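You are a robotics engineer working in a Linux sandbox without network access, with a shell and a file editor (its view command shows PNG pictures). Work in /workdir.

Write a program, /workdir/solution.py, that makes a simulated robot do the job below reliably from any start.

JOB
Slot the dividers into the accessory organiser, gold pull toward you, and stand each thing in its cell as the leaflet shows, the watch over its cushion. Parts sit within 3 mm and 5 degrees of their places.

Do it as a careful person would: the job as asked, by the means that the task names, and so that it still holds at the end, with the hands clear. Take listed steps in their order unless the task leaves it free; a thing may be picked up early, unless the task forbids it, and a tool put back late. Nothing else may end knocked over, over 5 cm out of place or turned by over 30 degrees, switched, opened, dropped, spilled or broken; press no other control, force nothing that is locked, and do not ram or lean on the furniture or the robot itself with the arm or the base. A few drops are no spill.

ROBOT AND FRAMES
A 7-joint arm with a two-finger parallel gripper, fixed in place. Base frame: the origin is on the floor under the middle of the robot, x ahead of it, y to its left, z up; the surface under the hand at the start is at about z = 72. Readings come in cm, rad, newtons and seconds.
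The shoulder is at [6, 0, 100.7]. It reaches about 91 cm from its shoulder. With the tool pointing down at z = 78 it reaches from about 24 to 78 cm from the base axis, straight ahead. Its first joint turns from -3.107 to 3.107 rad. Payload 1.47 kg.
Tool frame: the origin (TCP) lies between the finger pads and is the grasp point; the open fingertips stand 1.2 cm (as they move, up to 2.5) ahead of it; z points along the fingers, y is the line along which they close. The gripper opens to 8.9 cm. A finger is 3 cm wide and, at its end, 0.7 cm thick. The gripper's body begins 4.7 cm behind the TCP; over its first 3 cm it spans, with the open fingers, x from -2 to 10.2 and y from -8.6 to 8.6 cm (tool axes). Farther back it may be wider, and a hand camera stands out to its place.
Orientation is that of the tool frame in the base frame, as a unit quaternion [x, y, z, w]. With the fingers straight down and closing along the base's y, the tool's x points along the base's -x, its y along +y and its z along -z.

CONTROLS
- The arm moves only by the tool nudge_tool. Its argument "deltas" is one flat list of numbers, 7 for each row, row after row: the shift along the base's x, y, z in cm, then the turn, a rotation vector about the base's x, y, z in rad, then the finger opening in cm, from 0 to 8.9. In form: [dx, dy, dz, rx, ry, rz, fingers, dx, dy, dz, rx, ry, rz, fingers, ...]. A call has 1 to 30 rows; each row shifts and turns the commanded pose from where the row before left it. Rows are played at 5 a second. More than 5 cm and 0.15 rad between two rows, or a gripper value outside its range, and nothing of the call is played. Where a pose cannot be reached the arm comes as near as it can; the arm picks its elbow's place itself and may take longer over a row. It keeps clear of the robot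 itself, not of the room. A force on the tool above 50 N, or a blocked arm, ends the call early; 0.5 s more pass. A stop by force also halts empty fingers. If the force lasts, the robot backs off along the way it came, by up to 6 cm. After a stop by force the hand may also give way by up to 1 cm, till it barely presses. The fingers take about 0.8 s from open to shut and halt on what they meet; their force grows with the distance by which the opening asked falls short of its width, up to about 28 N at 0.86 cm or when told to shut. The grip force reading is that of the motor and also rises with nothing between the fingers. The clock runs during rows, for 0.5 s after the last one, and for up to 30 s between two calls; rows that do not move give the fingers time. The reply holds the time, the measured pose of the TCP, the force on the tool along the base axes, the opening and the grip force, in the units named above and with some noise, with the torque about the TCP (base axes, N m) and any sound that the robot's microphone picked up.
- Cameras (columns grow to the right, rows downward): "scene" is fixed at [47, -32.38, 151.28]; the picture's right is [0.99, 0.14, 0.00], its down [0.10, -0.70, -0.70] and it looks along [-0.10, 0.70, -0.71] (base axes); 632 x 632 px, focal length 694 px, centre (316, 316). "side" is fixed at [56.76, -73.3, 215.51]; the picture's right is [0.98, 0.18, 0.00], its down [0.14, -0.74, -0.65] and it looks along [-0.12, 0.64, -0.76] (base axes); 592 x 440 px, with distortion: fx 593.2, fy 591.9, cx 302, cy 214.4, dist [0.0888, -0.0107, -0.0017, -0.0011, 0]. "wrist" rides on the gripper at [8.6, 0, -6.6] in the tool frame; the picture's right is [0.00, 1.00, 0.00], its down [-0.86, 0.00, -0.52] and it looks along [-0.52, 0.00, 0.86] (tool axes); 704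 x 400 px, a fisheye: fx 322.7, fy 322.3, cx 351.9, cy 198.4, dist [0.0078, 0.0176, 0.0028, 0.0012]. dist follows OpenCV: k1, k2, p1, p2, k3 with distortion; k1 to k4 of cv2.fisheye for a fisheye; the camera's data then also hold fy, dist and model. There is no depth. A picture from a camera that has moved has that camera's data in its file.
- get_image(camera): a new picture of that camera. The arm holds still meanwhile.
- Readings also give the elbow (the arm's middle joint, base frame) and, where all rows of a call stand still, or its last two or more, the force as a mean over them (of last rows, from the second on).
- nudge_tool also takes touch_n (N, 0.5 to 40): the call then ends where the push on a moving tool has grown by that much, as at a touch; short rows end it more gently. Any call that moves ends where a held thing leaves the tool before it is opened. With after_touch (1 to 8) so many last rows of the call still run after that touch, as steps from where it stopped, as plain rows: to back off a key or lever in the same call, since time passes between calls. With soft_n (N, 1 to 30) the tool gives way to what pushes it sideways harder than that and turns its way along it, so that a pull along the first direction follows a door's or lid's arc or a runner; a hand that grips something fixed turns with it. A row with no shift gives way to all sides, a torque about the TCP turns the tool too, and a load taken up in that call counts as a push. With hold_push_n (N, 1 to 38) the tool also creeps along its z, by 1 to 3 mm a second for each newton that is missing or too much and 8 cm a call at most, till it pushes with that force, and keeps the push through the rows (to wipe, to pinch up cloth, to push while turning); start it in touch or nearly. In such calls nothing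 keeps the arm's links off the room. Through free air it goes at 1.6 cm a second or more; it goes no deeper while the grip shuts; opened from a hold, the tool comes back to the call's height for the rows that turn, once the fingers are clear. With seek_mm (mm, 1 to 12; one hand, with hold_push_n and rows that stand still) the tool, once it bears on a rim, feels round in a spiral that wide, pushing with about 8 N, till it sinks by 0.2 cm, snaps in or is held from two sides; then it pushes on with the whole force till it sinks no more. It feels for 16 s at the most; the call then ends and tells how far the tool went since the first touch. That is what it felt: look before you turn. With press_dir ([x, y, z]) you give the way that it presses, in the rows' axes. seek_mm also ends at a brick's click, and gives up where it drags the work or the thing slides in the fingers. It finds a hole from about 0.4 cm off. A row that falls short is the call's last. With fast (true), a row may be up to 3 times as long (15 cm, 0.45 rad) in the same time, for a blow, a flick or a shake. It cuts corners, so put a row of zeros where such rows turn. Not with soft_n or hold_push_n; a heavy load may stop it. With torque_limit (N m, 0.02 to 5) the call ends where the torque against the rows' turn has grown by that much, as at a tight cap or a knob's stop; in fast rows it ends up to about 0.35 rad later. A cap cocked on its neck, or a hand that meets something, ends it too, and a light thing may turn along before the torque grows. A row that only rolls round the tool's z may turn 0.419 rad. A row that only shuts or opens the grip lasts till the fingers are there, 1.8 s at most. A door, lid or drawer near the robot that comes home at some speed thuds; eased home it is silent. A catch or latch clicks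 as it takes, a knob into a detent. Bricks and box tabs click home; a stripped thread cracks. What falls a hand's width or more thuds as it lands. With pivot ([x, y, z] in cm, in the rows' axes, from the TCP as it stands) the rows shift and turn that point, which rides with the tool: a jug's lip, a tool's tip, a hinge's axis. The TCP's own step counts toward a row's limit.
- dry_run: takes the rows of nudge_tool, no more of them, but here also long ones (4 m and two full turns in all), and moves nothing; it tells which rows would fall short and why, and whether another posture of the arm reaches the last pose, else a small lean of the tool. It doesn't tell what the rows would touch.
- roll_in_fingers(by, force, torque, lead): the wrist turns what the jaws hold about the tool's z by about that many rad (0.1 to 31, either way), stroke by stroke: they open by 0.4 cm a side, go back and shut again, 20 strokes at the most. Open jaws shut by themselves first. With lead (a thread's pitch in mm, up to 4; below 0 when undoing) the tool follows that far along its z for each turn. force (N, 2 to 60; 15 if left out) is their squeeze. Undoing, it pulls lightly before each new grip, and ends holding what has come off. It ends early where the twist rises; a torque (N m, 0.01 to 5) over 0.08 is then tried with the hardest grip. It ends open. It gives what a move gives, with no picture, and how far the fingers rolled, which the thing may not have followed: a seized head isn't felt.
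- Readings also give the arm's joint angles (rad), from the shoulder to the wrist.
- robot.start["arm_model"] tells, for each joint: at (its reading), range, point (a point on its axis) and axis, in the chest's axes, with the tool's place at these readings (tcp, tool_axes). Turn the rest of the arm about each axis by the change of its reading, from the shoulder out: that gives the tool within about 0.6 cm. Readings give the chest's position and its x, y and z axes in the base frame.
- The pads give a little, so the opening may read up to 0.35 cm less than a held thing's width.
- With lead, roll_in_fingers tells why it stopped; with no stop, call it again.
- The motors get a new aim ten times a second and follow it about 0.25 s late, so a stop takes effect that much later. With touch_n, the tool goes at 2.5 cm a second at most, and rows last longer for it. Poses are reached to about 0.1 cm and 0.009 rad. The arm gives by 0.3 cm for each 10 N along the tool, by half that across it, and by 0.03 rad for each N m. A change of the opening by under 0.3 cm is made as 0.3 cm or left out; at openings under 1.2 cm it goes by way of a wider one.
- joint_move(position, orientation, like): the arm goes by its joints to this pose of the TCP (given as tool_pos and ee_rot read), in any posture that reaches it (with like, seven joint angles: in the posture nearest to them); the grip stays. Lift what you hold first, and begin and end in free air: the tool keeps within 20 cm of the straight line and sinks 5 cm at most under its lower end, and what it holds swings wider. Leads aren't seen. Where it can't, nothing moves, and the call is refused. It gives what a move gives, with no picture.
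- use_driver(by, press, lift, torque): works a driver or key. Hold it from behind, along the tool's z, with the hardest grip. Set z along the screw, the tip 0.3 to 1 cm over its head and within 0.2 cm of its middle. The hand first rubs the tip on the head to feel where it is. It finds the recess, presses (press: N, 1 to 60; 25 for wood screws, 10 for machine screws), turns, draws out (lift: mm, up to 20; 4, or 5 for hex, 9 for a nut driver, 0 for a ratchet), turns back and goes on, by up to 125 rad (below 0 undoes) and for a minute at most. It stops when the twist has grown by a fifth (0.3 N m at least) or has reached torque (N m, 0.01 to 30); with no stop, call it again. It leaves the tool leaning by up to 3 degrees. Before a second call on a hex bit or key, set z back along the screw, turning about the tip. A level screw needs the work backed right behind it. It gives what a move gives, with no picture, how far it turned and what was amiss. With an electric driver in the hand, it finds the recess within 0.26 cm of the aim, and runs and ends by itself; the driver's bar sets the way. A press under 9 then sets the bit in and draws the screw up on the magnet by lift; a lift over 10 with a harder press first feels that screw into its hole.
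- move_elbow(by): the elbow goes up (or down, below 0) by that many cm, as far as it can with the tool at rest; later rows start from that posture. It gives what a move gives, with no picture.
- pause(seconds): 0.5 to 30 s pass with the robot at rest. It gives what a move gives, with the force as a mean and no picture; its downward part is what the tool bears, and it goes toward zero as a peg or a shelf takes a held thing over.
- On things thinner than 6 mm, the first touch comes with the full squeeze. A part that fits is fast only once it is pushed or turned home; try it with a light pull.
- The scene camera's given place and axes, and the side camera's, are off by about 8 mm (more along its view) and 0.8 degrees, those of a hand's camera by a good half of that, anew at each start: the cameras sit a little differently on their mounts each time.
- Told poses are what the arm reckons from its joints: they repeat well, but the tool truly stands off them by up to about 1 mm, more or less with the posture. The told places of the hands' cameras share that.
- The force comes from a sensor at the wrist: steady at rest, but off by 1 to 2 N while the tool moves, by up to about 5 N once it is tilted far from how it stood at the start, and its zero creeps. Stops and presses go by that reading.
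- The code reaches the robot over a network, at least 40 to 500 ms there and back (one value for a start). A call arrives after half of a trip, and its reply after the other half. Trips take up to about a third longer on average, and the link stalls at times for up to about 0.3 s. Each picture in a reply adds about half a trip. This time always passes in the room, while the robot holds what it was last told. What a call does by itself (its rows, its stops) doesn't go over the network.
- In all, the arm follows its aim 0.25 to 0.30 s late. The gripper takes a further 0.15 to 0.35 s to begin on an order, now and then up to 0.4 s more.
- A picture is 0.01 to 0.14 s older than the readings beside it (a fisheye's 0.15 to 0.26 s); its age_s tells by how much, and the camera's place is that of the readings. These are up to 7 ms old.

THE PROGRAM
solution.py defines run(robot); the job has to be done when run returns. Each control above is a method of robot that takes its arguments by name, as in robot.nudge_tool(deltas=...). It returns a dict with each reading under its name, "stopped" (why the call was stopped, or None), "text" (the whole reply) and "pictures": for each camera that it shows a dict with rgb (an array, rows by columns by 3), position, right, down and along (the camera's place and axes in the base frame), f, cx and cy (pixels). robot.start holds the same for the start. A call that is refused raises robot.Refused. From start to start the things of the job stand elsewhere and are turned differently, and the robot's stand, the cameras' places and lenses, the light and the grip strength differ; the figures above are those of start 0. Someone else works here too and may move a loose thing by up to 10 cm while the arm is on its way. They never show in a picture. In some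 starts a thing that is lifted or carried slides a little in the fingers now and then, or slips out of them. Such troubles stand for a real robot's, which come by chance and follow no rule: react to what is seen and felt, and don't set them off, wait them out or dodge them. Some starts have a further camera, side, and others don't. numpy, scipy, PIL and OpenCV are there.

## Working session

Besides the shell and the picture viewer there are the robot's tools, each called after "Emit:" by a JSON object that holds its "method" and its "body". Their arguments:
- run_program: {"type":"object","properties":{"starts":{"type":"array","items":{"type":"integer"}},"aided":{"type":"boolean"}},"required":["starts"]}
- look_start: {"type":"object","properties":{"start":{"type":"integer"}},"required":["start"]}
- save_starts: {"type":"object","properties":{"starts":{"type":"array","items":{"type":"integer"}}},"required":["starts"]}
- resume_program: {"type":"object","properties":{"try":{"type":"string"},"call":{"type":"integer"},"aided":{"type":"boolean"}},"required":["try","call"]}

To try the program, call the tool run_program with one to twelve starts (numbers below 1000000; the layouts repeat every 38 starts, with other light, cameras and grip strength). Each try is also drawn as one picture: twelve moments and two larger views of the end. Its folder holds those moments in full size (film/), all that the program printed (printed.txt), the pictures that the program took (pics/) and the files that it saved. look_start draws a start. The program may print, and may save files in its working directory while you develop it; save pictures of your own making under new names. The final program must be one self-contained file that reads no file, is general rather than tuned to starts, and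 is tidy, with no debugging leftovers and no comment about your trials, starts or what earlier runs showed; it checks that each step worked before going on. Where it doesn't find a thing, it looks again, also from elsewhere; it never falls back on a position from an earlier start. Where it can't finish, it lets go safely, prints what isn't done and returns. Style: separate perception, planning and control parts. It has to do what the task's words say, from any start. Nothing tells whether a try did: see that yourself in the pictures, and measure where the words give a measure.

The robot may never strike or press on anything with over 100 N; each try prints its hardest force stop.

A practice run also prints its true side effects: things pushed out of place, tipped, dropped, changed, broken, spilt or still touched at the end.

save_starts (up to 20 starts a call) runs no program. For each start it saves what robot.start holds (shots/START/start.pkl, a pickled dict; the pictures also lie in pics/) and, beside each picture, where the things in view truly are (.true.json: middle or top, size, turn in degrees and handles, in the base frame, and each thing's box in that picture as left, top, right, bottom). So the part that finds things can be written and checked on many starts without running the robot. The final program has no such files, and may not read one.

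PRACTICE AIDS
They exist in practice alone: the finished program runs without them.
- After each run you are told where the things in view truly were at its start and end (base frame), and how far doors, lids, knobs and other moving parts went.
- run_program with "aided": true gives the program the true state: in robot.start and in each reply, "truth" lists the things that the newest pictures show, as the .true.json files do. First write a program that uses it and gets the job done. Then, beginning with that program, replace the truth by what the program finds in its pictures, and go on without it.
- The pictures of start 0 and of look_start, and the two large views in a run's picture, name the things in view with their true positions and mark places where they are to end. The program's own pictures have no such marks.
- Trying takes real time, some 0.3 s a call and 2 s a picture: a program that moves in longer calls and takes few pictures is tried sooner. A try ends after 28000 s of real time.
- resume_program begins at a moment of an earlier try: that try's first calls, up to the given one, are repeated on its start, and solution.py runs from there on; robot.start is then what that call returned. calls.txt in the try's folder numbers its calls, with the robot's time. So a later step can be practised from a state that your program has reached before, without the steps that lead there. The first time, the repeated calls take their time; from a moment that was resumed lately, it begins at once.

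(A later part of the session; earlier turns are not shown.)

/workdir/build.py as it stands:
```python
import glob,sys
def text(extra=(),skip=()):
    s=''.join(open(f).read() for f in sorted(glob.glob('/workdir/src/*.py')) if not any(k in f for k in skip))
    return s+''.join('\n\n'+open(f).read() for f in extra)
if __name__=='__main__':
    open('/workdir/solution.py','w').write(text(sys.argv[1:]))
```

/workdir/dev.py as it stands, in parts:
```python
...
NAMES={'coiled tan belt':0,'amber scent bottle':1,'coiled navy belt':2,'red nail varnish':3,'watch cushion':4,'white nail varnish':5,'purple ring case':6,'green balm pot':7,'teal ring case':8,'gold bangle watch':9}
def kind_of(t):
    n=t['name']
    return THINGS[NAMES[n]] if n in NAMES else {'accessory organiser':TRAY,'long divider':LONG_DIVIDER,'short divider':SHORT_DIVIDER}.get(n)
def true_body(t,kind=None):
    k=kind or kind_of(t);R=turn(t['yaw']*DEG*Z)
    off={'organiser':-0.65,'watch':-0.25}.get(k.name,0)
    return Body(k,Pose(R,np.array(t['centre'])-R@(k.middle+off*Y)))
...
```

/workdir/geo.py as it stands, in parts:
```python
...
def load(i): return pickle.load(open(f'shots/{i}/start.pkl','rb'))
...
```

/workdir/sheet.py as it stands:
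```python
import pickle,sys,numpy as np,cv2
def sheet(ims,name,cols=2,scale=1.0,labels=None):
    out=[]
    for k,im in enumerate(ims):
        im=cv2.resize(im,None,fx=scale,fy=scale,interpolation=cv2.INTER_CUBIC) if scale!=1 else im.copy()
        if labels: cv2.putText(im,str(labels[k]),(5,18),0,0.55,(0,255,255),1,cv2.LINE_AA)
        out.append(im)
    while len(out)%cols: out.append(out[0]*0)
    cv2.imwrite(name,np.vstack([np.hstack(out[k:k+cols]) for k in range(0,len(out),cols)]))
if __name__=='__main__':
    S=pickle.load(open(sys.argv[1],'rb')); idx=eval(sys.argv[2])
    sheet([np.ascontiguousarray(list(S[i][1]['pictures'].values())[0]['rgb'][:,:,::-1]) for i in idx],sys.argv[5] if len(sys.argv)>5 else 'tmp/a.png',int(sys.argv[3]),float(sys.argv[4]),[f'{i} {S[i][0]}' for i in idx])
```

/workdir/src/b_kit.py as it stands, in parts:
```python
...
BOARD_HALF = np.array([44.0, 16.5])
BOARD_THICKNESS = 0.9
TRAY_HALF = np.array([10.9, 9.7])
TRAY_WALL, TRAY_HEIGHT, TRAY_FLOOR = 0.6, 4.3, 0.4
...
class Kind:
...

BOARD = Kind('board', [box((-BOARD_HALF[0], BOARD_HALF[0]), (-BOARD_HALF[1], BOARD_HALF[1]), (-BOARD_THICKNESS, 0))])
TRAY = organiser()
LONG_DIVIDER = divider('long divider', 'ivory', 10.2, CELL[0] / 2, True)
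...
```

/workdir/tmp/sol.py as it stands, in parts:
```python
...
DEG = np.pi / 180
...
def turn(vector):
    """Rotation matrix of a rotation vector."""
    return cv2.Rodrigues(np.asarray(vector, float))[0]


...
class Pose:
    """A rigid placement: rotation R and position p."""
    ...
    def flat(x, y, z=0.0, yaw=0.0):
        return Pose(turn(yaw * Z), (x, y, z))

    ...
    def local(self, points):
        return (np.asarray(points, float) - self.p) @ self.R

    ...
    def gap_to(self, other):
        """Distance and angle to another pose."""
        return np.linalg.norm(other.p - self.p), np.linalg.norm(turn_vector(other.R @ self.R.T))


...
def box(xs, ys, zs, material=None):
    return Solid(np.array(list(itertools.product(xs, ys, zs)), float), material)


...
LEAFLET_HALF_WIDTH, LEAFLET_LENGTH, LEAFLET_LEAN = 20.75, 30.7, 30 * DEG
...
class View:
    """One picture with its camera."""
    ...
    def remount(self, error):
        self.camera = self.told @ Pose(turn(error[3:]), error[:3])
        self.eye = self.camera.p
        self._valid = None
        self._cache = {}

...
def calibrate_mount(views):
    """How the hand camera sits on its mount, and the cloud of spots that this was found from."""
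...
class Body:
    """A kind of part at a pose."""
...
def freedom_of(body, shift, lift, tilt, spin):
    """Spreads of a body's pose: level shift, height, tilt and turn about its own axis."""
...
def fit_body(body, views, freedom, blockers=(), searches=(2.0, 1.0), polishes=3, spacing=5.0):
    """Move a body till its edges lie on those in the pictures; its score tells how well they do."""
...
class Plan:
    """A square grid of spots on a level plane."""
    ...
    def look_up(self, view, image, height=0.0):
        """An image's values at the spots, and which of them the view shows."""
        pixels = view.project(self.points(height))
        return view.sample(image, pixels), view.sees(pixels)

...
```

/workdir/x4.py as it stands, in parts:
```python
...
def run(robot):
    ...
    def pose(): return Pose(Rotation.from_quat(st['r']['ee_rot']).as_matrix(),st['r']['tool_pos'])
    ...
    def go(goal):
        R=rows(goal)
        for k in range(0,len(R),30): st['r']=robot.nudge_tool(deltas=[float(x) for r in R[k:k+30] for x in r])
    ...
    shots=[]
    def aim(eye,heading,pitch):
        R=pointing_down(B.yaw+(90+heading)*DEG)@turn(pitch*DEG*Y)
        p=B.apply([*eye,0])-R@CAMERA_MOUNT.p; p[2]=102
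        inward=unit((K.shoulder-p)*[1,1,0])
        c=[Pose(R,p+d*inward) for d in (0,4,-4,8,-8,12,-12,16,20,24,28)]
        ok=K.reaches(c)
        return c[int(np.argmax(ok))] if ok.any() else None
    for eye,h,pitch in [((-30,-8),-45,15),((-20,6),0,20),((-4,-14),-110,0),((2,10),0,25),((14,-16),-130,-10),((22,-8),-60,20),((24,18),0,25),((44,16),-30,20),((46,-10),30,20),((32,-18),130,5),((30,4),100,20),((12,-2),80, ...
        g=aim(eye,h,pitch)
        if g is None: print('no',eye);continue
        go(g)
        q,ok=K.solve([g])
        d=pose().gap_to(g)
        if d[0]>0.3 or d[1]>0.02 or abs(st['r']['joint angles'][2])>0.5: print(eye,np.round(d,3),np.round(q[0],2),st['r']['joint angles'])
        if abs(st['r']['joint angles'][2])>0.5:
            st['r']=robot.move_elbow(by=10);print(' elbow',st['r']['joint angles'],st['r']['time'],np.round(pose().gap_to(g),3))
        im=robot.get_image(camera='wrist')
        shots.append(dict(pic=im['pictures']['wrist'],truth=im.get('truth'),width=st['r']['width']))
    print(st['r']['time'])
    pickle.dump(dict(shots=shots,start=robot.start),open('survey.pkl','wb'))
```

View /workdir/tmp/a.png

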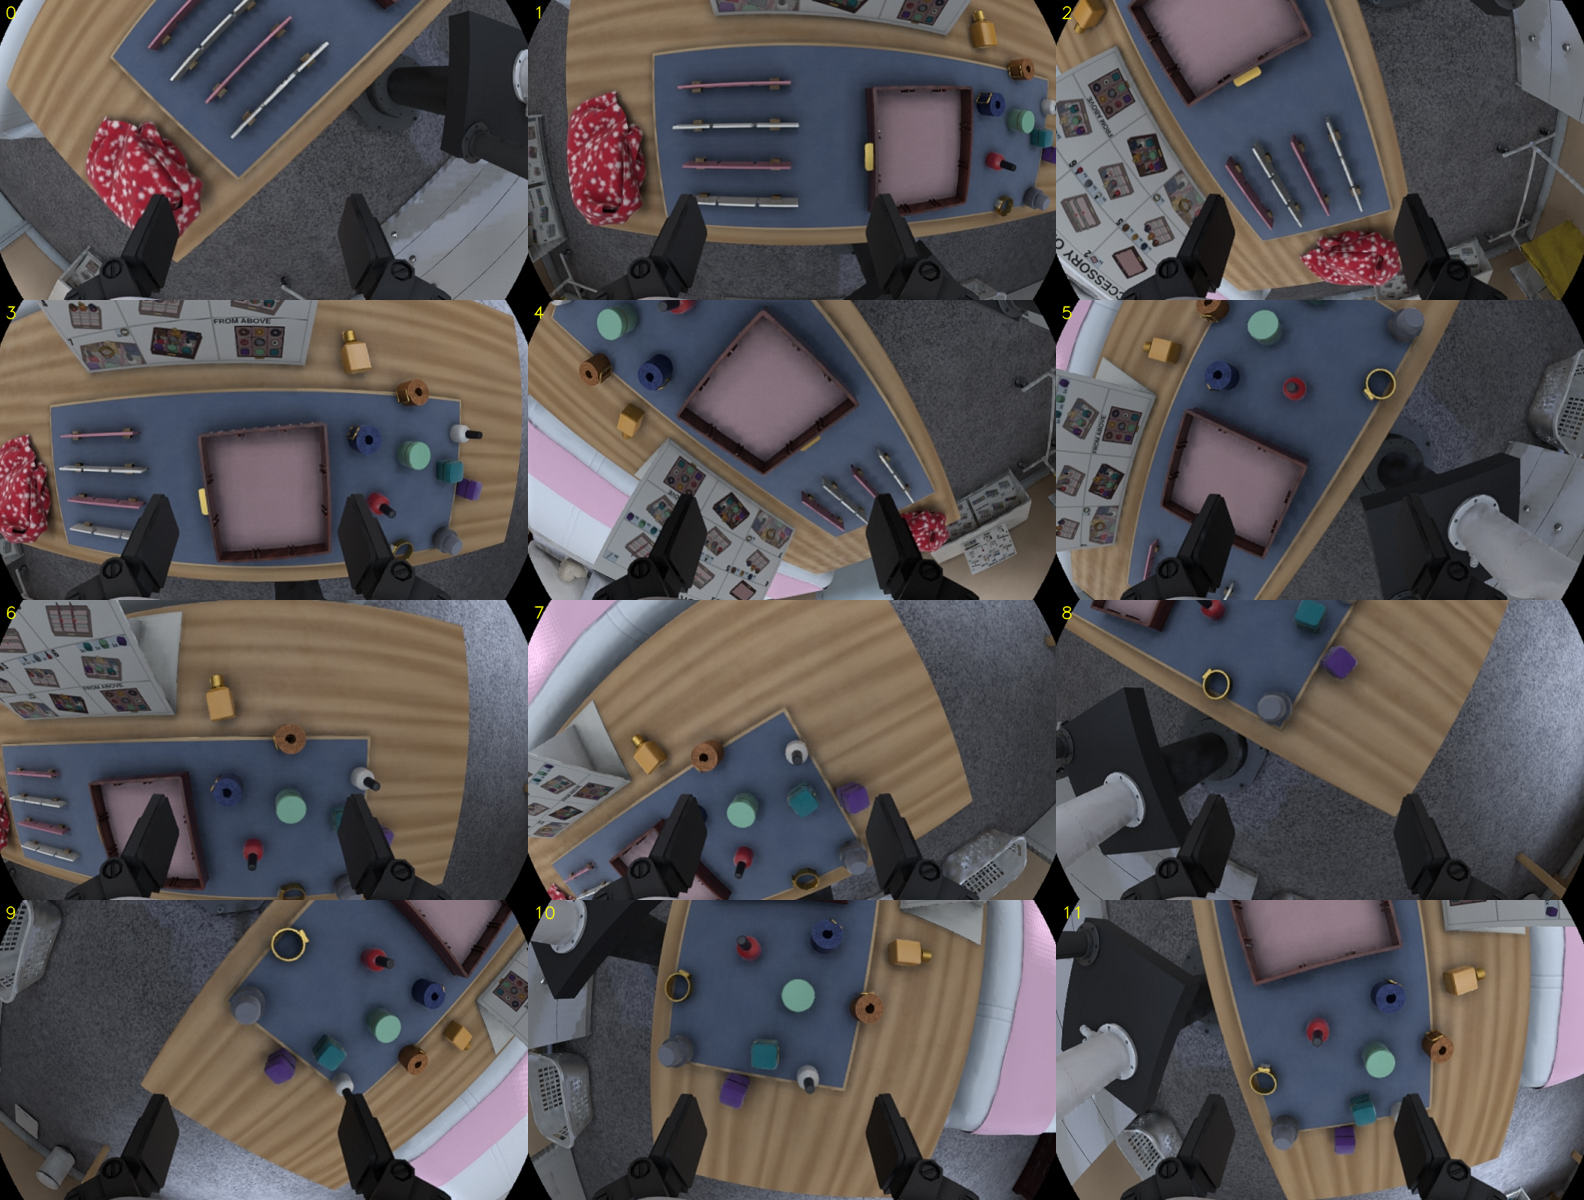

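```bash
cd /workdir; cat >> dev.py <<'E'
import os,glob
def survey(run):
    S=pickle.load(open(run+'/survey.pkl','rb'))
    V=[View(s['pic'],s['width']) for s in S['shots']]
    f=run+'/cal.pkl'
    if not os.path.exists(f): pickle.dump(calibrate_mount(V),open(f,'wb'))
    e,cloud=pickle.load(open(f,'rb'))
    for v in V: v.remount(e)
    T={}
    for s in S['shots']:
        for t in s['truth'] or []: T[(t['name'],tuple(t['centre']))]=t
    return S['start'],V,cloud,list(T.values()),e
def true_board(T):
    D=[t for t in T if 'divider' in t['name']];yaw=D[0]['yaw']*DEG
    c=np.mean([d['centre'][:2] for d in D],0)+28*np.array([np.cos(yaw),np.sin(yaw)])
    return Pose.flat(*c,72.9,yaw)
def ortho(V,frame,half,pitch):
    P=Plan(frame,half,pitch);A=[]
    for v in V:
        c,ok=P.look_up(v,v.rgb.astype('f4'));c[~ok]=np.nan;A.append(c)
    return np.nan_to_num(np.nanmedian(A,0))[::-1,:,::-1].astype('u1').copy()
E
cat > t6.py <<'E'
from dev import *
ims=[]
for i in (0,19):
    st,V,cloud,T,e=survey(f'runs/009_start{i}');print(e,len(cloud))
    B=true_board(T)
    im=ortho(V,B,(50,20),0.0625);ims.append(im)
    blue=im[...,0].astype(float)-im[...,2]
    px=np.median(blue[100:540],0);py=np.median(blue[:,200:1400],1)
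    for p,h in ((px,50),(py,20)):
        m=(p.max()+p.min())/2;k=np.where(np.diff(np.sign(p-m)))[0];print((k+0.5)*0.0625-h)
    c=B.local(cloud);m=(c[:,2]>3)&(c[:,2]<25)&(c[:,1]>17)&(c[:,1]<45)&(abs(c[:,0])<30)
    o=c[m,1]-(c[m,2]+0.9)*np.tan(LEAFLET_LEAN);print(m.sum(),np.percentile(o,[10,50,90]),np.percentile(c[m,0],[1,99]))
    g=abs(o-np.median(o))<0.7;print(np.linalg.lstsq(np.c_[np.ones(g.sum()),c[m][g][:,[0,2]]],o[g],rcond=None)[0])
    m=(abs(c[:,2]+0.5)<1.5)&(abs(c[:,0])<43)&(abs(c[:,1])<15);print('board',m.sum(),np.percentile(c[m,2],[25,50,75]))
    m=(abs(c[:,2]+0.5)<1.5)&((abs(c[:,0])>45)|(abs(c[:,1])>17));print('table',m.sum(),np.percentile(c[m,2],[25,50,75]))
cv2.imwrite('tmp/a.png',np.vstack(ims))
E
python3 t6.py 2>&1 | grep -v Warn
```

```text
[-0.11 -0.29  0.36 -0.   -0.01 -0.  ] 3255
[-43.41 -15.03 -14.59 -14.53 -13.16 -10.66 -10.59 -10.47  -6.84  -6.66  -6.53  -4.53  -4.47   4.03   5.03   5.28   5.84  43.34]
[-16.09  -9.78  -9.59  15.66]
1066 [21.12 21.28 21.43] [-20.45  19.02]
[21.3  0.  -0. ]
board 29 [-0.18  0.04  0.41]
table 131 [-0.16  0.41  0.68]
[-0.13 -0.07 -1.13 -0.    0.    0.  ] 5152
[-43.47  13.84  13.91  13.97  14.03  43.53]
[-16.09  15.66  19.78]
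1248 [20.27 20.63 21.93] [-19.52  20.14]
[21.24 -0.05  0.  ]
board 47 [0.11 0.38 0.64]
table 185 [-0.31  0.33  0.62]
```

View /workdir/tmp/a.png

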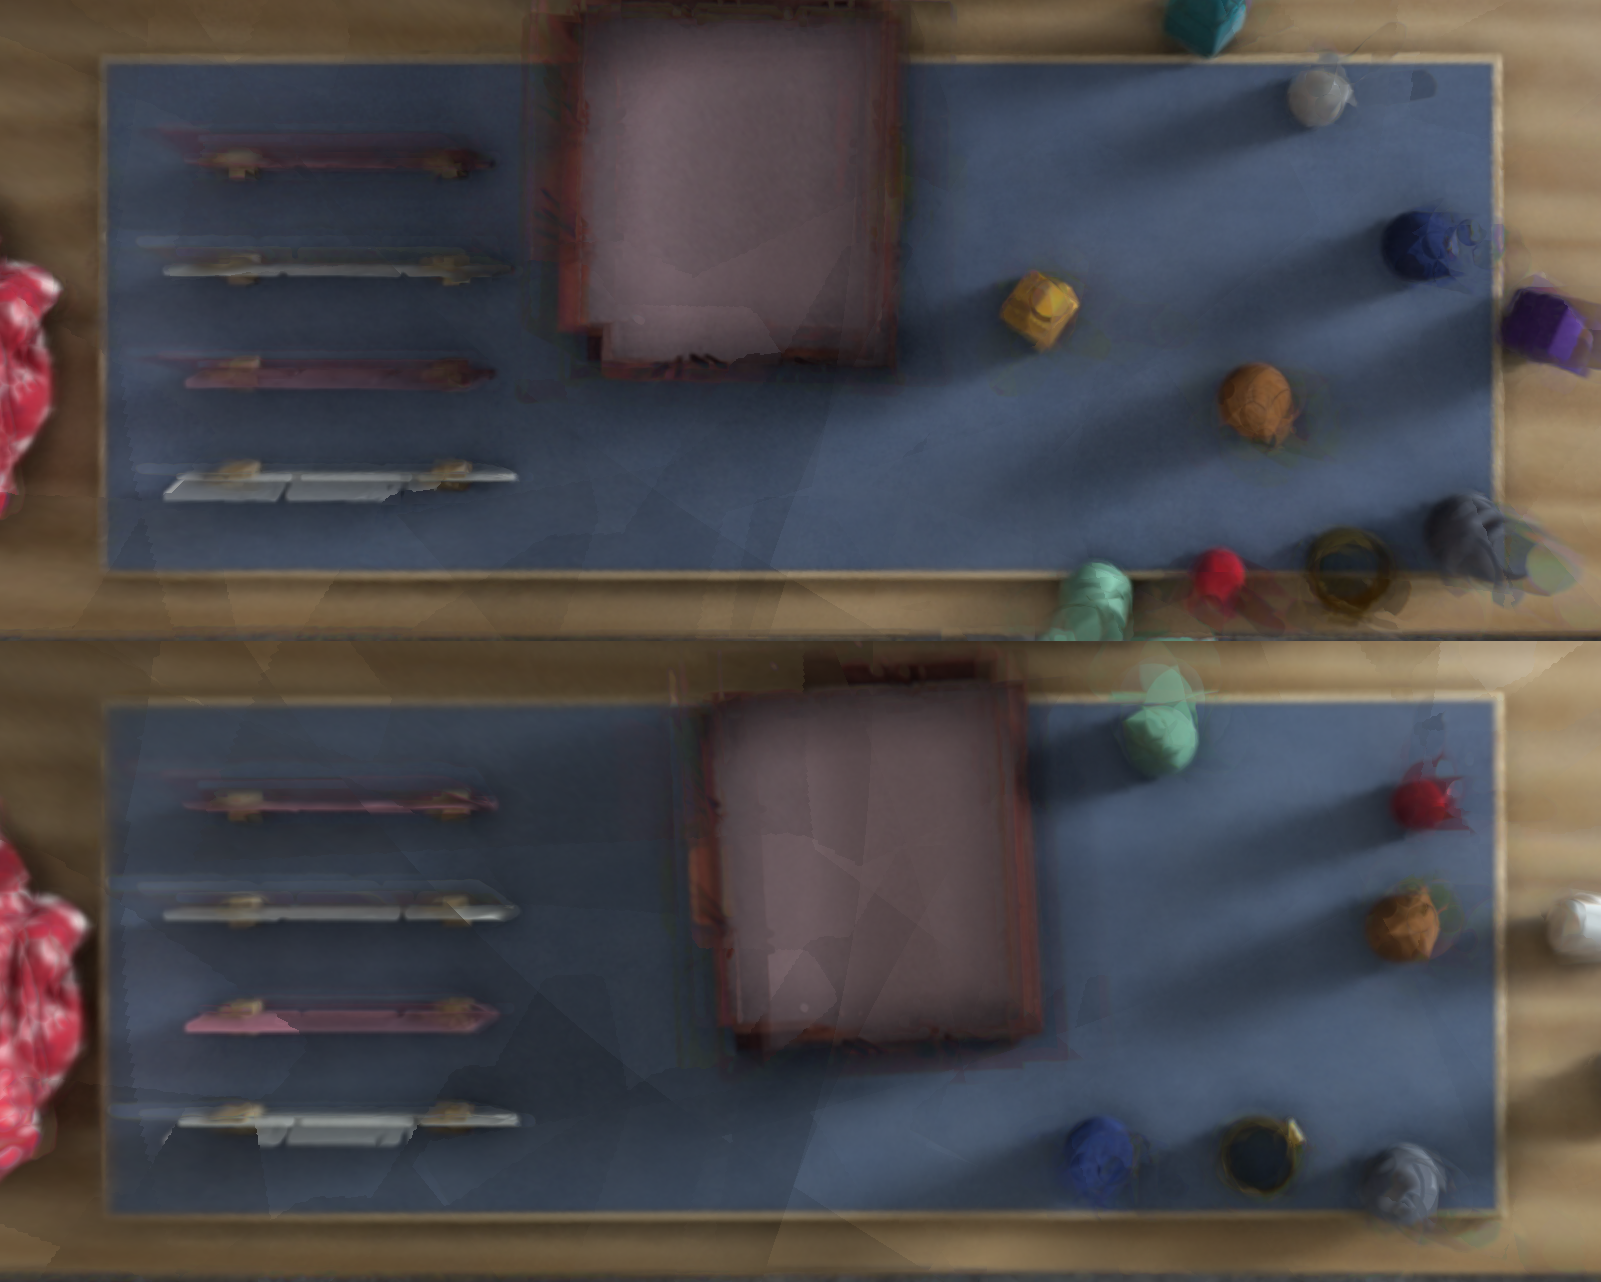

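```bash
cd /workdir; python3 - <<'E'
s=open('x4.py').read()
s=s.replace("def aim(eye,heading,pitch):","def aim(eye,heading,pitch,roll):").replace("@turn(pitch*DEG*Y)\n","@turn(pitch*DEG*Y)@turn(roll*DEG*X)\n")
a=s.index("    for eye,h,pitch in");b=s.index("        if g is None")
s=s[:a]+"""    for eye,h,pitch,roll in [((-32,-6),70,20,0),((-20,6),0,20,0),((-4,-14),-110,-15,0),((2,10),0,35,0),((14,-18),-100,0,30),((22,-8),-60,20,0),((24,18),0,25,0),((48,10),0,10,30),((48,-4),-80,-10,0),((32,-20),80,5,-30),((30,4),100,20,0),((6,-2),80,-15,0)]:
        g=aim(eye,h,pitch,roll)
"""+s[b:]
a=s.index("        if d[0]>0.3");b=s.index("        im=robot")
s=s[:a]+"""        if abs(st['r']['joint angles'][6]-q[0][6])>0.3:
            old=st['r']
            st['r']=robot.joint_move(position=old['tool_pos'],orientation=old['ee_rot'],like=[float(x) for x in q[0]])
            print('jm',old['joint angles'][2],st['r']['joint angles'][2],round(st['r']['time']-old['time'],1),np.round(pose().gap_to(g),3))
            go(g)
        if d[0]>0.3 or d[1]>0.02: print(eye,np.round(d,3))
"""+s[b:]
open('x4.py','w').write(s)
E
python3 build.py x4.py
```

```text
(no output)
```

Emit:
{"method": "run_program", "body": {"starts": [1,7,8,11,14,15,21,23,29,32], "aided": true}}

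```text
start 1: the program ran to its end; ended at 50 s after 28 calls; force stops 0; side effects: none; picture: runs/010_start1/film.png
truly, at the start (base frame, cm): accessory organiser middle [20.7, 37.3, 74.9], turned 134.0 degrees; long divider middle [1.8, 55.5, 74.4], turned -45.0 degrees; short divider middle [6.4, 60.1, 74.4], turned -45.0 degrees; long divider middle [11.0, 64.7, 74.4], turned -45.0 degrees; short divider middle [15.6, 69.3, 74.4], turned -45.0 degrees; coiled tan belt middle [59.5, 20.2, 74.9], turned -119.0 degrees; amber scent bottle middle [57.6, -0.6, 75.6], turned -61.0 degrees; coiled navy belt middle [31.5, 19.6, 74.9], turned -156.0 degrees; red nail varnish middle [43.4, 35.6, 76.5], turned -101.0 degrees; watch cushion middle [51.1, 3.6, 75.9], turned -73.0 degrees; white nail varnish middle [48.2, 16.8, 76.5], turned -166.0 degrees; purple ring case middle [41.2, 13.4, 75.2], turned 161.0 degrees; green balm pot middle [49.0, 30.5, 75.2], turned 134.0 degrees; teal ring case middle [64.6, 33.7, 74.7], turned 57.0 degrees; gold bangle watch middle [51.1, 38.2, 73.8], turned 25.0 degrees; blue felt board middle [28.6, 42.8, 73.0], turned -45.0 degrees
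truly, at the end (base frame, cm): accessory organiser middle [20.7, 37.3, 74.9], turned 134.0 degrees; long divider middle [1.8, 55.5, 74.4], turned -45.0 degrees; short divider middle [6.4, 60.1, 74.4], turned -45.0 degrees; long divider middle [11.0, 64.7, 74.4], turned -45.0 degrees; short divider middle [15.6, 69.3, 74.4], turned -45.0 degrees; coiled tan belt middle [59.5, 20.2, 74.9], turned -119.0 degrees; amber scent bottle middle [57.6, -0.6, 75.6], turned -61.0 degrees; coiled navy belt middle [31.5, 19.6, 74.9], turned -156.0 degrees; red nail varnish middle [43.4, 35.6, 76.5], turned -101.0 degrees; watch cushion middle [51.1, 3.6, 75.9], turned -73.0 degrees; white nail varnish middle [48.2, 16.8, 76.5], turned -166.0 degrees; purple ring case middle [41.2, 13.4, 75.2], turned 161.0 degrees; green balm pot middle [49.0, 30.5, 75.2], turned 134.0 degrees; teal ring case middle [64.6, 33.7, 74.7], turned 57.0 degrees; gold bangle watch middle [51.1, 38.2, 73.8], turned 25.0 degrees; blue felt board middle [28.6, 42.8, 73.0], turned -45.0 degrees
jm -1.641 -0.182 2.8 [0.146 0.004]
jm -0.667 -0.007 1.8 [0.179 0.008]
49.6

start 7: the program ran to its end; ended at 46 s after 26 calls; force stops 0; side effects: none; picture: runs/010_start7/film.png
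truly, at the start (base frame, cm): accessory organiser middle [23.5, 50.5, 75.0], turned 53.0 degrees; long divider middle [-1.8, 59.0, 74.4], turned -45.0 degrees; short divider middle [2.8, 63.6, 74.4], turned -45.0 degrees; long divider middle [7.4, 68.2, 74.4], turned -45.0 degrees; short divider middle [12.0, 72.8, 74.4], turned -45.0 degrees; coiled tan belt middle [33.1, 15.9, 74.9], turned -99.0 degrees; amber scent bottle middle [53.6, 32.7, 76.5], turned 171.0 degrees; coiled navy belt middle [59.4, 15.4, 74.5], turned 96.0 degrees; red nail varnish middle [51.8, 2.2, 75.6], turned 147.0 degrees; watch cushion middle [41.1, 9.6, 75.9], turned 104.0 degrees; white nail varnish middle [48.4, 28.9, 76.5], turned 115.0 degrees; purple ring case middle [44.6, 46.5, 75.2], turned 3.0 degrees; green balm pot middle [57.4, 25.1, 75.2], turned -136.0 degrees; teal ring case middle [62.1, 36.9, 74.0], turned 159.0 degrees; gold bangle watch middle [33.4, 28.4, 73.8], turned 118.0 degrees; blue felt board middle [25.1, 46.3, 73.0], turned -45.0 degrees
truly, at the end (base frame, cm): accessory organiser middle [23.5, 50.5, 75.0], turned 53.0 degrees; long divider middle [-1.8, 59.0, 74.4], turned -45.0 degrees; short divider middle [2.8, 63.6, 74.4], turned -45.0 degrees; long divider middle [7.4, 68.2, 74.4], turned -45.0 degrees; short divider middle [12.0, 72.8, 74.4], turned -45.0 degrees; coiled tan belt middle [33.1, 15.9, 74.9], turned -99.0 degrees; amber scent bottle middle [53.6, 32.7, 76.5], turned 171.0 degrees; coiled navy belt middle [59.4, 15.4, 74.5], turned 96.0 degrees; red nail varnish middle [51.8, 2.2, 75.6], turned 147.0 degrees; watch cushion middle [41.1, 9.6, 75.9], turned 104.0 degrees; white nail varnish middle [48.4, 28.9, 76.5], turned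 115.0 degrees; purple ring case middle [44.6, 46.5, 75.2], turned 3.0 degrees; green balm pot middle [57.4, 25.1, 75.2], turned -136.0 degrees; teal ring case middle [62.1, 36.9, 74.0], turned 159.0 degrees; gold bangle watch middle [33.4, 28.4, 73.8], turned 118.0 degrees; blue felt board middle [25.1, 46.3, 73.0], turned -45.0 degrees
jm -0.941 -0.031 2.5 [0.081 0.004]
45.9

start 8: the program ran to its end; ended at 48 s after 28 calls; force stops 0; side effects: none; picture: runs/010_start8/film.png
truly, at the start (base frame, cm): accessory organiser middle [44.5, 16.9, 75.0], turned 18.0 degrees; long divider middle [35.5, 42.9, 74.4], turned -90.0 degrees; short divider middle [42.0, 42.9, 74.4], turned -90.0 degrees; long divider middle [48.5, 42.9, 74.4], turned -90.0 degrees; short divider middle [55.0, 43.0, 74.4], turned -90.0 degrees; coiled tan belt middle [58.8, -24.9, 74.9], turned -60.0 degrees; amber scent bottle middle [43.9, -13.3, 76.5], turned -58.0 degrees; coiled navy belt middle [37.4, -3.3, 74.9], turned -161.0 degrees; red nail varnish middle [68.2, -12.3, 73.5], turned 94.0 degrees; watch cushion middle [45.2, -31.4, 75.4], turned -84.0 degrees; white nail varnish middle [43.4, -19.9, 76.5], turned -111.0 degrees; purple ring case middle [58.8, -0.4, 75.2], turned 33.0 degrees; green balm pot middle [31.4, -23.7, 75.2], turned -178.0 degrees; teal ring case middle [50.7, -21.7, 75.2], turned 25.0 degrees; gold bangle watch middle [30.1, -15.4, 73.8], turned -153.0 degrees; blue felt board middle [45.5, 14.9, 73.0], turned -90.0 degrees
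truly, at the end (base frame, cm): accessory organiser middle [44.5, 16.9, 75.0], turned 18.0 degrees; long divider middle [35.5, 42.9, 74.4], turned -90.0 degrees; short divider middle [42.0, 42.9, 74.4], turned -90.0 degrees; long divider middle [48.5, 42.9, 74.4], turned -90.0 degrees; short divider middle [55.0, 43.0, 74.4], turned -90.0 degrees; coiled tan belt middle [58.8, -24.9, 74.9], turned -60.0 degrees; amber scent bottle middle [43.9, -13.3, 76.5], turned -58.0 degrees; coiled navy belt middle [37.4, -3.3, 74.9], turned -161.0 degrees; red nail varnish middle [68.2, -12.3, 73.5], turned 94.0 degrees; watch cushion middle [45.2, -31.4, 75.4], turned -84.0 degrees; white nail varnish middle [43.4, -19.9, 76.5], turned -111.0 degrees; purple ring case middle [58.8, -0.4, 75.2], turned 33.0 degrees; green balm pot middle [31.4, -23.7, 75.2], turned -178.0 degrees; teal ring case middle [50.7, -21.7, 75.2], turned 25.0 degrees; gold bangle watch middle [30.1, -15.4, 73.8], turned -153.0 degrees; blue felt board middle [45.5, 14.9, 73.0], turned -90.0 degrees
jm -1.325 -0.002 2.5 [0.073 0.004]
jm -0.813 -0.052 2.3 [0.099 0.004]
48.0

start 11: the program ran to its end; ended at 45 s after 25 calls; force stops 0; side effects: none; picture: runs/010_start11/film.png
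truly, at the start (base frame, cm): accessory organiser middle [50.6, -2.7, 75.0], turned -19.0 degrees; long divider middle [36.8, 27.9, 74.4], turned -91.0 degrees; short divider middle [43.3, 27.8, 74.4], turned -91.0 degrees; long divider middle [49.8, 27.7, 74.4], turned -91.0 degrees; short divider middle [56.3, 27.6, 74.4], turned -91.0 degrees; coiled tan belt middle [46.6, -45.9, 74.5], turned 103.0 degrees; amber scent bottle middle [68.3, -33.3, 73.9], turned -107.0 degrees; coiled navy belt middle [30.0, -22.7, 74.9], turned 63.0 degrees; red nail varnish middle [32.9, -31.5, 76.5], turned 162.0 degrees; watch cushion middle [29.7, -38.8, 75.9], turned -19.0 degrees; white nail varnish middle [51.2, -23.2, 76.5], turned -58.0 degrees; purple ring case middle [58.4, -22.2, 75.2], turned -2.0 degrees; green balm pot middle [27.7, -14.0, 74.8], turned 52.0 degrees; teal ring case middle [43.9, -38.5, 75.2], turned -13.0 degrees; gold bangle watch middle [40.2, -22.7, 73.8], turned -7.0 degrees
truly, at the end (base frame, cm): accessory organiser middle [50.6, -2.7, 75.0], turned -19.0 degrees; long divider middle [36.8, 27.9, 74.4], turned -91.0 degrees; short divider middle [43.3, 27.8, 74.4], turned -91.0 degrees; long divider middle [49.8, 27.7, 74.4], turned -91.0 degrees; short divider middle [56.3, 27.6, 74.4], turned -91.0 degrees; coiled tan belt middle [46.6, -45.9, 74.5], turned 103.0 degrees; amber scent bottle middle [68.3, -33.3, 73.9], turned -107.0 degrees; coiled navy belt middle [30.0, -22.7, 74.9], turned 63.0 degrees; red nail varnish middle [32.9, -31.5, 76.5], turned 162.0 degrees; watch cushion middle [29.7, -38.8, 75.9], turned -19.0 degrees; white nail varnish middle [51.2, -23.2, 76.5], turned -58.0 degrees; purple ring case middle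 [58.4, -22.2, 75.2], turned -2.0 degrees; green balm pot middle [27.7, -14.0, 74.8], turned 52.0 degrees; teal ring case middle [43.9, -38.5, 75.2], turned -13.0 degrees; gold bangle watch middle [40.2, -22.7, 73.8], turned -7.0 degrees; blue felt board middle [46.3, -0.3, 73.0], turned -91.0 degrees
45.0

start 14: the program ran to its end; ended at 47 s after 26 calls; force stops 0; side effects: none; picture: runs/010_start14/film.png
truly, at the start (base frame, cm): accessory organiser middle [32.4, 39.5, 75.0], turned -45.0 degrees; long divider middle [5.3, 52.0, 74.4], turned -45.0 degrees; short divider middle [9.9, 56.6, 74.4], turned -45.0 degrees; long divider middle [14.5, 61.2, 74.4], turned -45.0 degrees; short divider middle [19.1, 65.8, 74.4], turned -45.0 degrees; coiled tan belt middle [54.6, 4.4, 74.9], turned -114.0 degrees; amber scent bottle middle [41.2, 22.6, 76.5], turned 16.0 degrees; coiled navy belt middle [35.8, 14.7, 74.9], turned -127.0 degrees; red nail varnish middle [43.3, 10.0, 76.5], turned -125.0 degrees; watch cushion middle [48.3, -2.7, 75.5], turned -104.0 degrees; white nail varnish middle [69.5, 6.1, 73.5], turned -107.0 degrees; purple ring case middle [57.2, 41.2, 74.3], turned -127.0 degrees; green balm pot middle [47.9, 33.5, 75.2], turned 54.0 degrees; teal ring case middle [66.1, 32.4, 74.3], turned 143.0 degrees; gold bangle watch middle [63.5, 17.9, 73.8], turned 57.0 degrees; blue felt board middle [32.2, 39.2, 73.0], turned -45.0 degrees
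truly, at the end (base frame, cm): accessory organiser middle [32.4, 39.5, 75.0], turned -45.0 degrees; long divider middle [5.3, 52.0, 74.4], turned -45.0 degrees; short divider middle [9.9, 56.6, 74.4], turned -45.0 degrees; long divider middle [14.5, 61.2, 74.4], turned -45.0 degrees; short divider middle [19.1, 65.8, 74.4], turned -45.0 degrees; coiled tan belt middle [54.6, 4.4, 74.9], turned -114.0 degrees; amber scent bottle middle [41.2, 22.6, 76.5], turned 16.0 degrees; coiled navy belt middle [35.8, 14.7, 74.9], turned -127.0 degrees; red nail varnish middle [43.3, 10.0, 76.5], turned -125.0 degrees; watch cushion middle [48.3, -2.7, 75.5], turned -104.0 degrees; white nail varnish middle [69.5, 6.1, 73.5], turned -107.0 degrees; purple ring case middle [57.2, 41.2, 74.3], turned -127.0 degrees; green balm pot middle [47.9, 33.5, 75.2], turned 54.0 degrees; teal ring case middle [66.1, 32.4, 74.3], turned 143.0 degrees; gold bangle watch middle [63.5, 17.9, 73.8], turned 57.0 degrees; blue felt board middle [32.2, 39.2, 73.0], turned -45.0 degrees
jm -1.03 -0.003 2.4 [0.146 0.003]
46.4

start 15: the program ran to its end; ended at 49 s after 26 calls; force stops 0; side effects: none; picture: runs/010_start15/film.png
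truly, at the start (base frame, cm): accessory organiser middle [24.4, 56.9, 75.0], turned 119.0 degrees; long divider middle [-1.7, 66.0, 74.4], turned -45.0 degrees; short divider middle [2.9, 70.6, 74.4], turned -45.0 degrees; long divider middle [7.5, 75.2, 74.4], turned -45.0 degrees; short divider middle [12.1, 79.8, 74.4], turned -45.0 degrees; coiled tan belt middle [62.0, 42.2, 74.5], turned -54.0 degrees; amber scent bottle middle [59.4, 33.0, 76.5], turned -139.0 degrees; coiled navy belt middle [34.2, 36.5, 74.9], turned -86.0 degrees; red nail varnish middle [51.2, 30.6, 76.5], turned 96.0 degrees; watch cushion middle [47.9, 16.5, 75.9], turned 154.0 degrees; white nail varnish middle [38.0, 44.7, 76.5], turned -116.0 degrees; purple ring case middle [39.4, 27.6, 75.2], turned 62.0 degrees; green balm pot middle [55.1, 22.5, 75.2], turned -134.0 degrees; teal ring case middle [47.7, 36.5, 75.2], turned -69.0 degrees; gold bangle watch middle [34.7, 21.4, 73.8], turned 57.0 degrees; blue felt board middle [25.2, 53.2, 73.0], turned -45.0 degrees
truly, at the end (base frame, cm): accessory organiser middle [24.4, 56.9, 75.0], turned 119.0 degrees; long divider middle [-1.7, 66.0, 74.4], turned -45.0 degrees; short divider middle [2.9, 70.6, 74.4], turned -45.0 degrees; long divider middle [7.5, 75.2, 74.4], turned -45.0 degrees; short divider middle [12.1, 79.8, 74.4], turned -45.0 degrees; coiled tan belt middle [62.0, 42.2, 74.5], turned -54.0 degrees; amber scent bottle middle [59.4, 33.0, 76.5], turned -139.0 degrees; coiled navy belt middle [34.2, 36.5, 74.9], turned -86.0 degrees; red nail varnish middle [51.2, 30.6, 76.5], turned 96.0 degrees; watch cushion middle [47.9, 16.5, 75.9], turned 154.0 degrees; white nail varnish middle [38.0, 44.7, 76.5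], turned -116.0 degrees; purple ring case middle [39.4, 27.6, 75.2], turned 62.0 degrees; green balm pot middle [55.1, 22.5, 75.2], turned -134.0 degrees; teal ring case middle [47.7, 36.5, 75.2], turned -69.0 degrees; gold bangle watch middle [34.7, 21.4, 73.8], turned 57.0 degrees; blue felt board middle [25.2, 53.2, 73.0], turned -45.0 degrees
jm -0.881 -0.026 2.4 [0.201 0.007]
48.1

start 21: the program ran to its end; ended at 49 s after 26 calls; force stops 0; side effects: none; picture: runs/010_start21/film.png
truly, at the start (base frame, cm): accessory organiser middle [30.0, 37.5, 75.0], turned -46.0 degrees; long divider middle [8.6, 56.1, 74.4], turned -46.0 degrees; short divider middle [13.3, 60.7, 74.4], turned -46.0 degrees; long divider middle [17.9, 65.2, 74.4], turned -46.0 degrees; short divider middle [22.6, 69.8, 74.4], turned -46.0 degrees; coiled tan belt middle [62.3, 9.9, 74.9], turned -32.0 degrees; amber scent bottle middle [59.1, 39.4, 76.5], turned -2.0 degrees; coiled navy belt middle [37.9, 22.7, 74.9], turned 117.0 degrees; red nail varnish middle [44.6, 30.4, 76.5], turned -67.0 degrees; watch cushion middle [64.4, 27.5, 75.9], turned 129.0 degrees; white nail varnish middle [56.4, 24.8, 76.5], turned -10.0 degrees; purple ring case middle [57.5, 15.5, 75.2], turned 43.0 degrees; green balm pot middle [55.3, 5.4, 75.2], turned 93.0 degrees; teal ring case middle [73.1, 42.1, 74.3], turned 125.0 degrees; gold bangle watch middle [47.5, 19.5, 73.8], turned -176.0 degrees
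truly, at the end (base frame, cm): accessory organiser middle [30.0, 37.5, 75.0], turned -46.0 degrees; long divider middle [8.6, 56.1, 74.4], turned -46.0 degrees; short divider middle [13.3, 60.7, 74.4], turned -46.0 degrees; long divider middle [17.9, 65.2, 74.4], turned -46.0 degrees; short divider middle [22.6, 69.8, 74.4], turned -46.0 degrees; coiled tan belt middle [62.3, 9.9, 74.9], turned -32.0 degrees; amber scent bottle middle [59.1, 39.4, 76.5], turned -2.0 degrees; coiled navy belt middle [37.9, 22.7, 74.9], turned 117.0 degrees; red nail varnish middle [44.6, 30.4, 76.5], turned -67.0 degrees; watch cushion middle [64.4, 27.5, 75.9], turned 129.0 degrees; white nail varnish middle [56.4, 24.8, 76.5], turned -10.0 degrees; purple ring case middle [57.5, 15.5, 75.2], turned 43.0 degrees; green balm pot middle [55.3, 5.4, 75.2], turned 93.0 degrees; teal ring case middle [73.1, 42.1, 74.3], turned 125.0 degrees; gold bangle watch middle [47.5, 19.5, 73.8], turned -176.0 degrees; blue felt board middle [35.4, 43.1, 73.0], turned -46.0 degrees
jm -1.239 0.026 2.4 [0.148 0.006]
48.3

start 23: the program ran to its end; ended at 45 s after 24 calls; force stops 0; side effects: none; picture: runs/010_start23/film.png
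truly, at the start (base frame, cm): accessory organiser middle [39.7, 41.8, 75.0], turned 60.0 degrees; long divider middle [15.9, 55.5, 74.4], turned -45.0 degrees; short divider middle [20.5, 60.1, 74.4], turned -45.0 degrees; long divider middle [25.1, 64.7, 74.4], turned -45.0 degrees; short divider middle [29.7, 69.3, 74.4], turned -45.0 degrees; coiled tan belt middle [76.3, 15.1, 74.9], turned 41.0 degrees; amber scent bottle middle [62.3, 14.1, 76.5], turned 148.0 degrees; coiled navy belt middle [73.3, 4.0, 74.0], turned -78.0 degrees; red nail varnish middle [72.7, 21.1, 76.5], turned 110.0 degrees; watch cushion middle [58.2, 5.2, 75.9], turned 19.0 degrees; white nail varnish middle [53.7, 13.4, 76.5], turned 168.0 degrees; purple ring case middle [53.0, 24.4, 75.2], turned 89.0 degrees; green balm pot middle [58.5, 36.7, 75.2], turned 144.0 degrees; teal ring case middle [82.4, 29.7, 74.3], turned 49.0 degrees; gold bangle watch middle [82.9, 37.7, 72.9], turned 74.0 degrees; blue felt board middle [42.8, 42.8, 73.0], turned -45.0 degrees
truly, at the end (base frame, cm): accessory organiser middle [39.7, 41.8, 75.0], turned 60.0 degrees; long divider middle [15.9, 55.5, 74.4], turned -45.0 degrees; short divider middle [20.5, 60.1, 74.4], turned -45.0 degrees; long divider middle [25.1, 64.7, 74.4], turned -45.0 degrees; short divider middle [29.7, 69.3, 74.4], turned -45.0 degrees; coiled tan belt middle [76.3, 15.1, 74.9], turned 41.0 degrees; amber scent bottle middle [62.3, 14.1, 76.5], turned 148.0 degrees; coiled navy belt middle [73.3, 4.0, 74.0], turned -78.0 degrees; red nail varnish middle [72.7, 21.1, 76.5], turned 110.0 degrees; watch cushion middle [58.2, 5.2, 75.9], turned 19.0 degrees; white nail varnish middle [53.7, 13.4, 76.5], turned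 168.0 degrees; purple ring case middle [53.0, 24.4, 75.2], turned 89.0 degrees; green balm pot middle [58.5, 36.7, 75.2], turned 144.0 degrees; teal ring case middle [82.4, 29.7, 74.3], turned 49.0 degrees; gold bangle watch middle [82.9, 37.7, 72.9], turned 74.0 degrees; blue felt board middle [42.8, 42.8, 73.0], turned -45.0 degrees
44.7

start 29: the program ran to its end; ended at 55 s after 23 calls; force stops 0; side effects: none; picture: runs/010_start29/film.png
truly, at the start (base frame, cm): accessory organiser middle [42.1, -0.7, 75.0], turned -69.0 degrees; long divider middle [35.5, 28.0, 74.4], turned -90.0 degrees; short divider middle [42.0, 28.0, 74.4], turned -90.0 degrees; long divider middle [48.5, 28.0, 74.4], turned -90.0 degrees; short divider middle [55.0, 28.0, 74.4], turned -90.0 degrees; coiled tan belt middle [47.2, -40.0, 74.9], turned -30.0 degrees; amber scent bottle middle [66.3, -19.2, 75.2], turned -69.0 degrees; coiled navy belt middle [32.9, -50.6, 74.0], turned -62.0 degrees; red nail varnish middle [50.1, -22.7, 76.5], turned -113.0 degrees; watch cushion middle [56.6, -31.3, 75.9], turned -67.0 degrees; white nail varnish middle [35.5, -38.4, 76.5], turned -14.0 degrees; purple ring case middle [45.8, -31.2, 75.2], turned 167.0 degrees; green balm pot middle [56.1, -39.7, 75.2], turned -108.0 degrees; teal ring case middle [68.9, -32.2, 74.3], turned 75.0 degrees; gold bangle watch middle [27.6, -29.5, 73.5], turned 78.0 degrees; blue felt board middle [45.5, 0.0, 73.0], turned -90.0 degrees
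truly, at the end (base frame, cm): accessory organiser middle [42.1, -0.7, 75.0], turned -69.0 degrees; long divider middle [35.5, 28.0, 74.4], turned -90.0 degrees; short divider middle [42.0, 28.0, 74.4], turned -90.0 degrees; long divider middle [48.5, 28.0, 74.4], turned -90.0 degrees; short divider middle [55.0, 28.0, 74.4], turned -90.0 degrees; coiled tan belt middle [47.2, -40.0, 74.9], turned -30.0 degrees; amber scent bottle middle [66.3, -19.2, 75.2], turned -69.0 degrees; coiled navy belt middle [32.9, -50.6, 74.0], turned -62.0 degrees; red nail varnish middle [50.1, -22.7, 76.5], turned -113.0 degrees; watch cushion middle [56.6, -31.3, 75.9], turned -67.0 degrees; white nail varnish middle [35.5, -38.4, 76.5], turned -14.0 degrees; purple ring case middle [45.8, -31.2, 75.2], turned 167.0 degrees; green balm pot middle [56.1, -39.7, 75.2], turned -108.0 degrees; teal ring case middle [68.9, -32.2, 74.3], turned 75.0 degrees; gold bangle watch middle [27.6, -29.5, 73.5], turned 78.0 degrees; blue felt board middle [45.5, 0.0, 73.0], turned -90.0 degrees
no (32, -20)
54.2

start 32: the program ran to its end; ended at 57 s after 26 calls; force stops 0; side effects: none; picture: runs/010_start32/film.png
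truly, at the start (base frame, cm): accessory organiser middle [30.1, 47.6, 75.0], turned 57.0 degrees; long divider middle [5.7, 57.8, 74.4], turned -45.0 degrees; short divider middle [10.3, 62.4, 74.4], turned -45.0 degrees; long divider middle [14.9, 67.0, 74.4], turned -45.0 degrees; short divider middle [19.5, 71.6, 74.4], turned -45.0 degrees; coiled tan belt middle [62.7, 36.1, 74.9], turned 35.0 degrees; amber scent bottle middle [50.3, 19.8, 76.5], turned -95.0 degrees; coiled navy belt middle [63.1, 23.8, 74.9], turned -65.0 degrees; red nail varnish middle [62.4, 4.8, 73.5], turned 17.0 degrees; watch cushion middle [50.7, 3.4, 75.9], turned 70.0 degrees; white nail varnish middle [43.3, 30.3, 76.5], turned -115.0 degrees; purple ring case middle [56.3, 46.9, 74.8], turned -61.0 degrees; green balm pot middle [66.2, 13.7, 74.7], turned 30.0 degrees; teal ring case middle [38.7, 21.6, 75.2], turned 9.0 degrees; gold bangle watch middle [45.0, 15.4, 73.8], turned -45.0 degrees; blue felt board middle [32.5, 45.0, 73.0], turned -45.0 degrees
truly, at the end (base frame, cm): accessory organiser middle [30.1, 47.6, 75.0], turned 57.0 degrees; long divider middle [5.7, 57.8, 74.4], turned -45.0 degrees; short divider middle [10.3, 62.4, 74.4], turned -45.0 degrees; long divider middle [14.9, 67.0, 74.4], turned -45.0 degrees; short divider middle [19.5, 71.6, 74.4], turned -45.0 degrees; coiled tan belt middle [62.7, 36.1, 74.9], turned 35.0 degrees; amber scent bottle middle [50.3, 19.8, 76.5], turned -95.0 degrees; coiled navy belt middle [63.1, 23.8, 74.9], turned -65.0 degrees; red nail varnish middle [62.4, 4.8, 73.5], turned 17.0 degrees; watch cushion middle [50.7, 3.4, 75.9], turned 70.0 degrees; white nail varnish middle [43.3, 30.3, 76.5], turned -115.0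 degrees; purple ring case middle [56.3, 46.9, 74.8], turned -61.0 degrees; green balm pot middle [66.2, 13.7, 74.7], turned 30.0 degrees; teal ring case middle [38.7, 21.6, 75.2], turned 9.0 degrees; gold bangle watch middle [45.0, 15.4, 73.8], turned -45.0 degrees; blue felt board middle [32.5, 45.0, 73.0], turned -45.0 degrees
jm -0.984 0.005 2.5 [0.052 0.008]
55.6
```

```bash
cd /workdir; python3 - <<'E'
s=open('/workdir/src/b_kit.py').read()
s=s.replace("BOARD = Kind('board', [box((-BOARD_HALF[0], BOARD_HALF[0]), (-BOARD_HALF[1], BOARD_HALF[1]), (-BOARD_THICKNESS, 0))])\n","BOARD = Kind('board', [box((-FELT_HALF[0], FELT_HALF[0]), (-FELT_HALF[1], FELT_HALF[1]), (-0.01, 0), 'felt')])\n")
s=s.replace("BOARD_THICKNESS = 0.9\n","FELT_HALF = BOARD_HALF - 0.6\nBOARD_THICKNESS = 0.9\n")
open('/workdir/src/b_kit.py','w').write(s)
E
cat > t7.py <<'E'
from dev import *
from scipy.spatial.transform import Rotation
for run in sorted(glob.glob('runs/010_*')):
    t0=time.time()
    st,V,cloud,T,e=survey(run)
    B=Body(BOARD,true_board(T))
    bodies=[true_body(t) for t in T if kind_of(t)]
    b=fit_body(B,V,freedom_of(B,0.5,0.3,0,0.01),bodies)
    d=[];sc=[]
    for t in T:
        if t['name'] in NAMES and t['tilt']<2:
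            o=true_body(t);f=fit_body(o,V,freedom_of(o,0.3,0.3,0,0.05),[x for x in bodies if x.kind is not o.kind])
            d.append(f.middle-o.middle);sc.append(f.score)
    print(run,e[:3],len(cloud),'board',B.pose.local(b.pose.p),round(b.score,2),'things',np.mean(d,0),np.std(d,0),np.round(sc,2),round(time.time()-t0,1))
E
python3 t7.py
```

```text
runs/010_start1 [-0.11  0.42 -0.67] 3486 board [-0.11  0.05  0.02] 0.76 things [-0.13 -0.07  0.1 ] [0.03 0.06 0.07] [0.67 0.73 0.69 0.84 0.66 0.73 0.62 0.58 0.6 ] 3.0
runs/010_start11 [-0.33 -0.19 -0.33] 3465 board [ 0.03  0.3  -0.04] 0.8 things [ 0.07 -0.08  0.03] [0.05 0.03 0.05] [0.71 0.84 0.64 0.8  0.58 0.54 0.63] 2.7
runs/010_start14 [-0.13 -0.28  0.06] 2297 board [-0.05  0.2  -0.15] 0.82 things [-0.05  0.02 -0.01] [0.04 0.04 0.07] [0.73 0.81 0.75 0.85 0.66 0.6  0.67 0.69] 2.9
runs/010_start15 [-0.21 -0.21 -0.5 ] 2193 board [ 0.02  0.19 -0.09] 0.81 things [ 0.06 -0.04  0.03] [0.04 0.03 0.1 ] [0.76 0.66 0.82 0.69 0.81 0.6  0.57 0.58 0.54] 3.1
runs/010_start21 [-0.6  -0.17  0.35] 3126 board [-0.15  0.44 -0.18] 0.8 things [-0.06  0.09 -0.1 ] [0.04 0.03 0.08] [0.75 0.8  0.72 0.86 0.68 0.84 0.65 0.64 0.69 0.66] 3.0
runs/010_start23 [-0.24  0.03 -0.62] 4264 board [ 0.03  0.29 -0.12] 0.84 things [ 0.06 -0.07 -0.12] [0.04 0.04 0.11] [0.75 0.81 0.81 0.86 0.74 0.83 0.67 0.64 0.69 0.48] 3.0
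runs/010_start29 [-0.21  0.27 -0.24] 3418 board [-0.1   0.14 -0.11] 0.81 things [-0.11  0.04 -0.01] [0.02 0.04 0.08] [0.72 0.74 0.85 0.62 0.73 0.61 0.58 0.7 ] 2.5
runs/010_start32 [-0.16  0.08  0.38] 3323 board [-0.17  0.02 -0.11] 0.81 things [-0.14 -0.02  0.06] [0.06 0.05 0.07] [0.73 0.8  0.7  0.61 0.81 0.63 0.65] 2.9
runs/010_start7 [ 0.21 -0.27  0.73] 3591 board [-0.11  0.36 -0.06] 0.8 things [ 0.05  0.03 -0.02] [0.04 0.04 0.09] [0.71 0.78 0.82 0.7  0.82 0.65 0.57 0.65] 2.7
runs/010_start8 [ 0.24 -0.29  0.06] 3056 board [-0.05  0.19 -0.12] 0.81 things [-0.03 -0.01  0.02] [0.04 0.03 0.12] [0.72 0.78 0.66 0.79 0.63 0.58 0.59 0.55] 2.8
```

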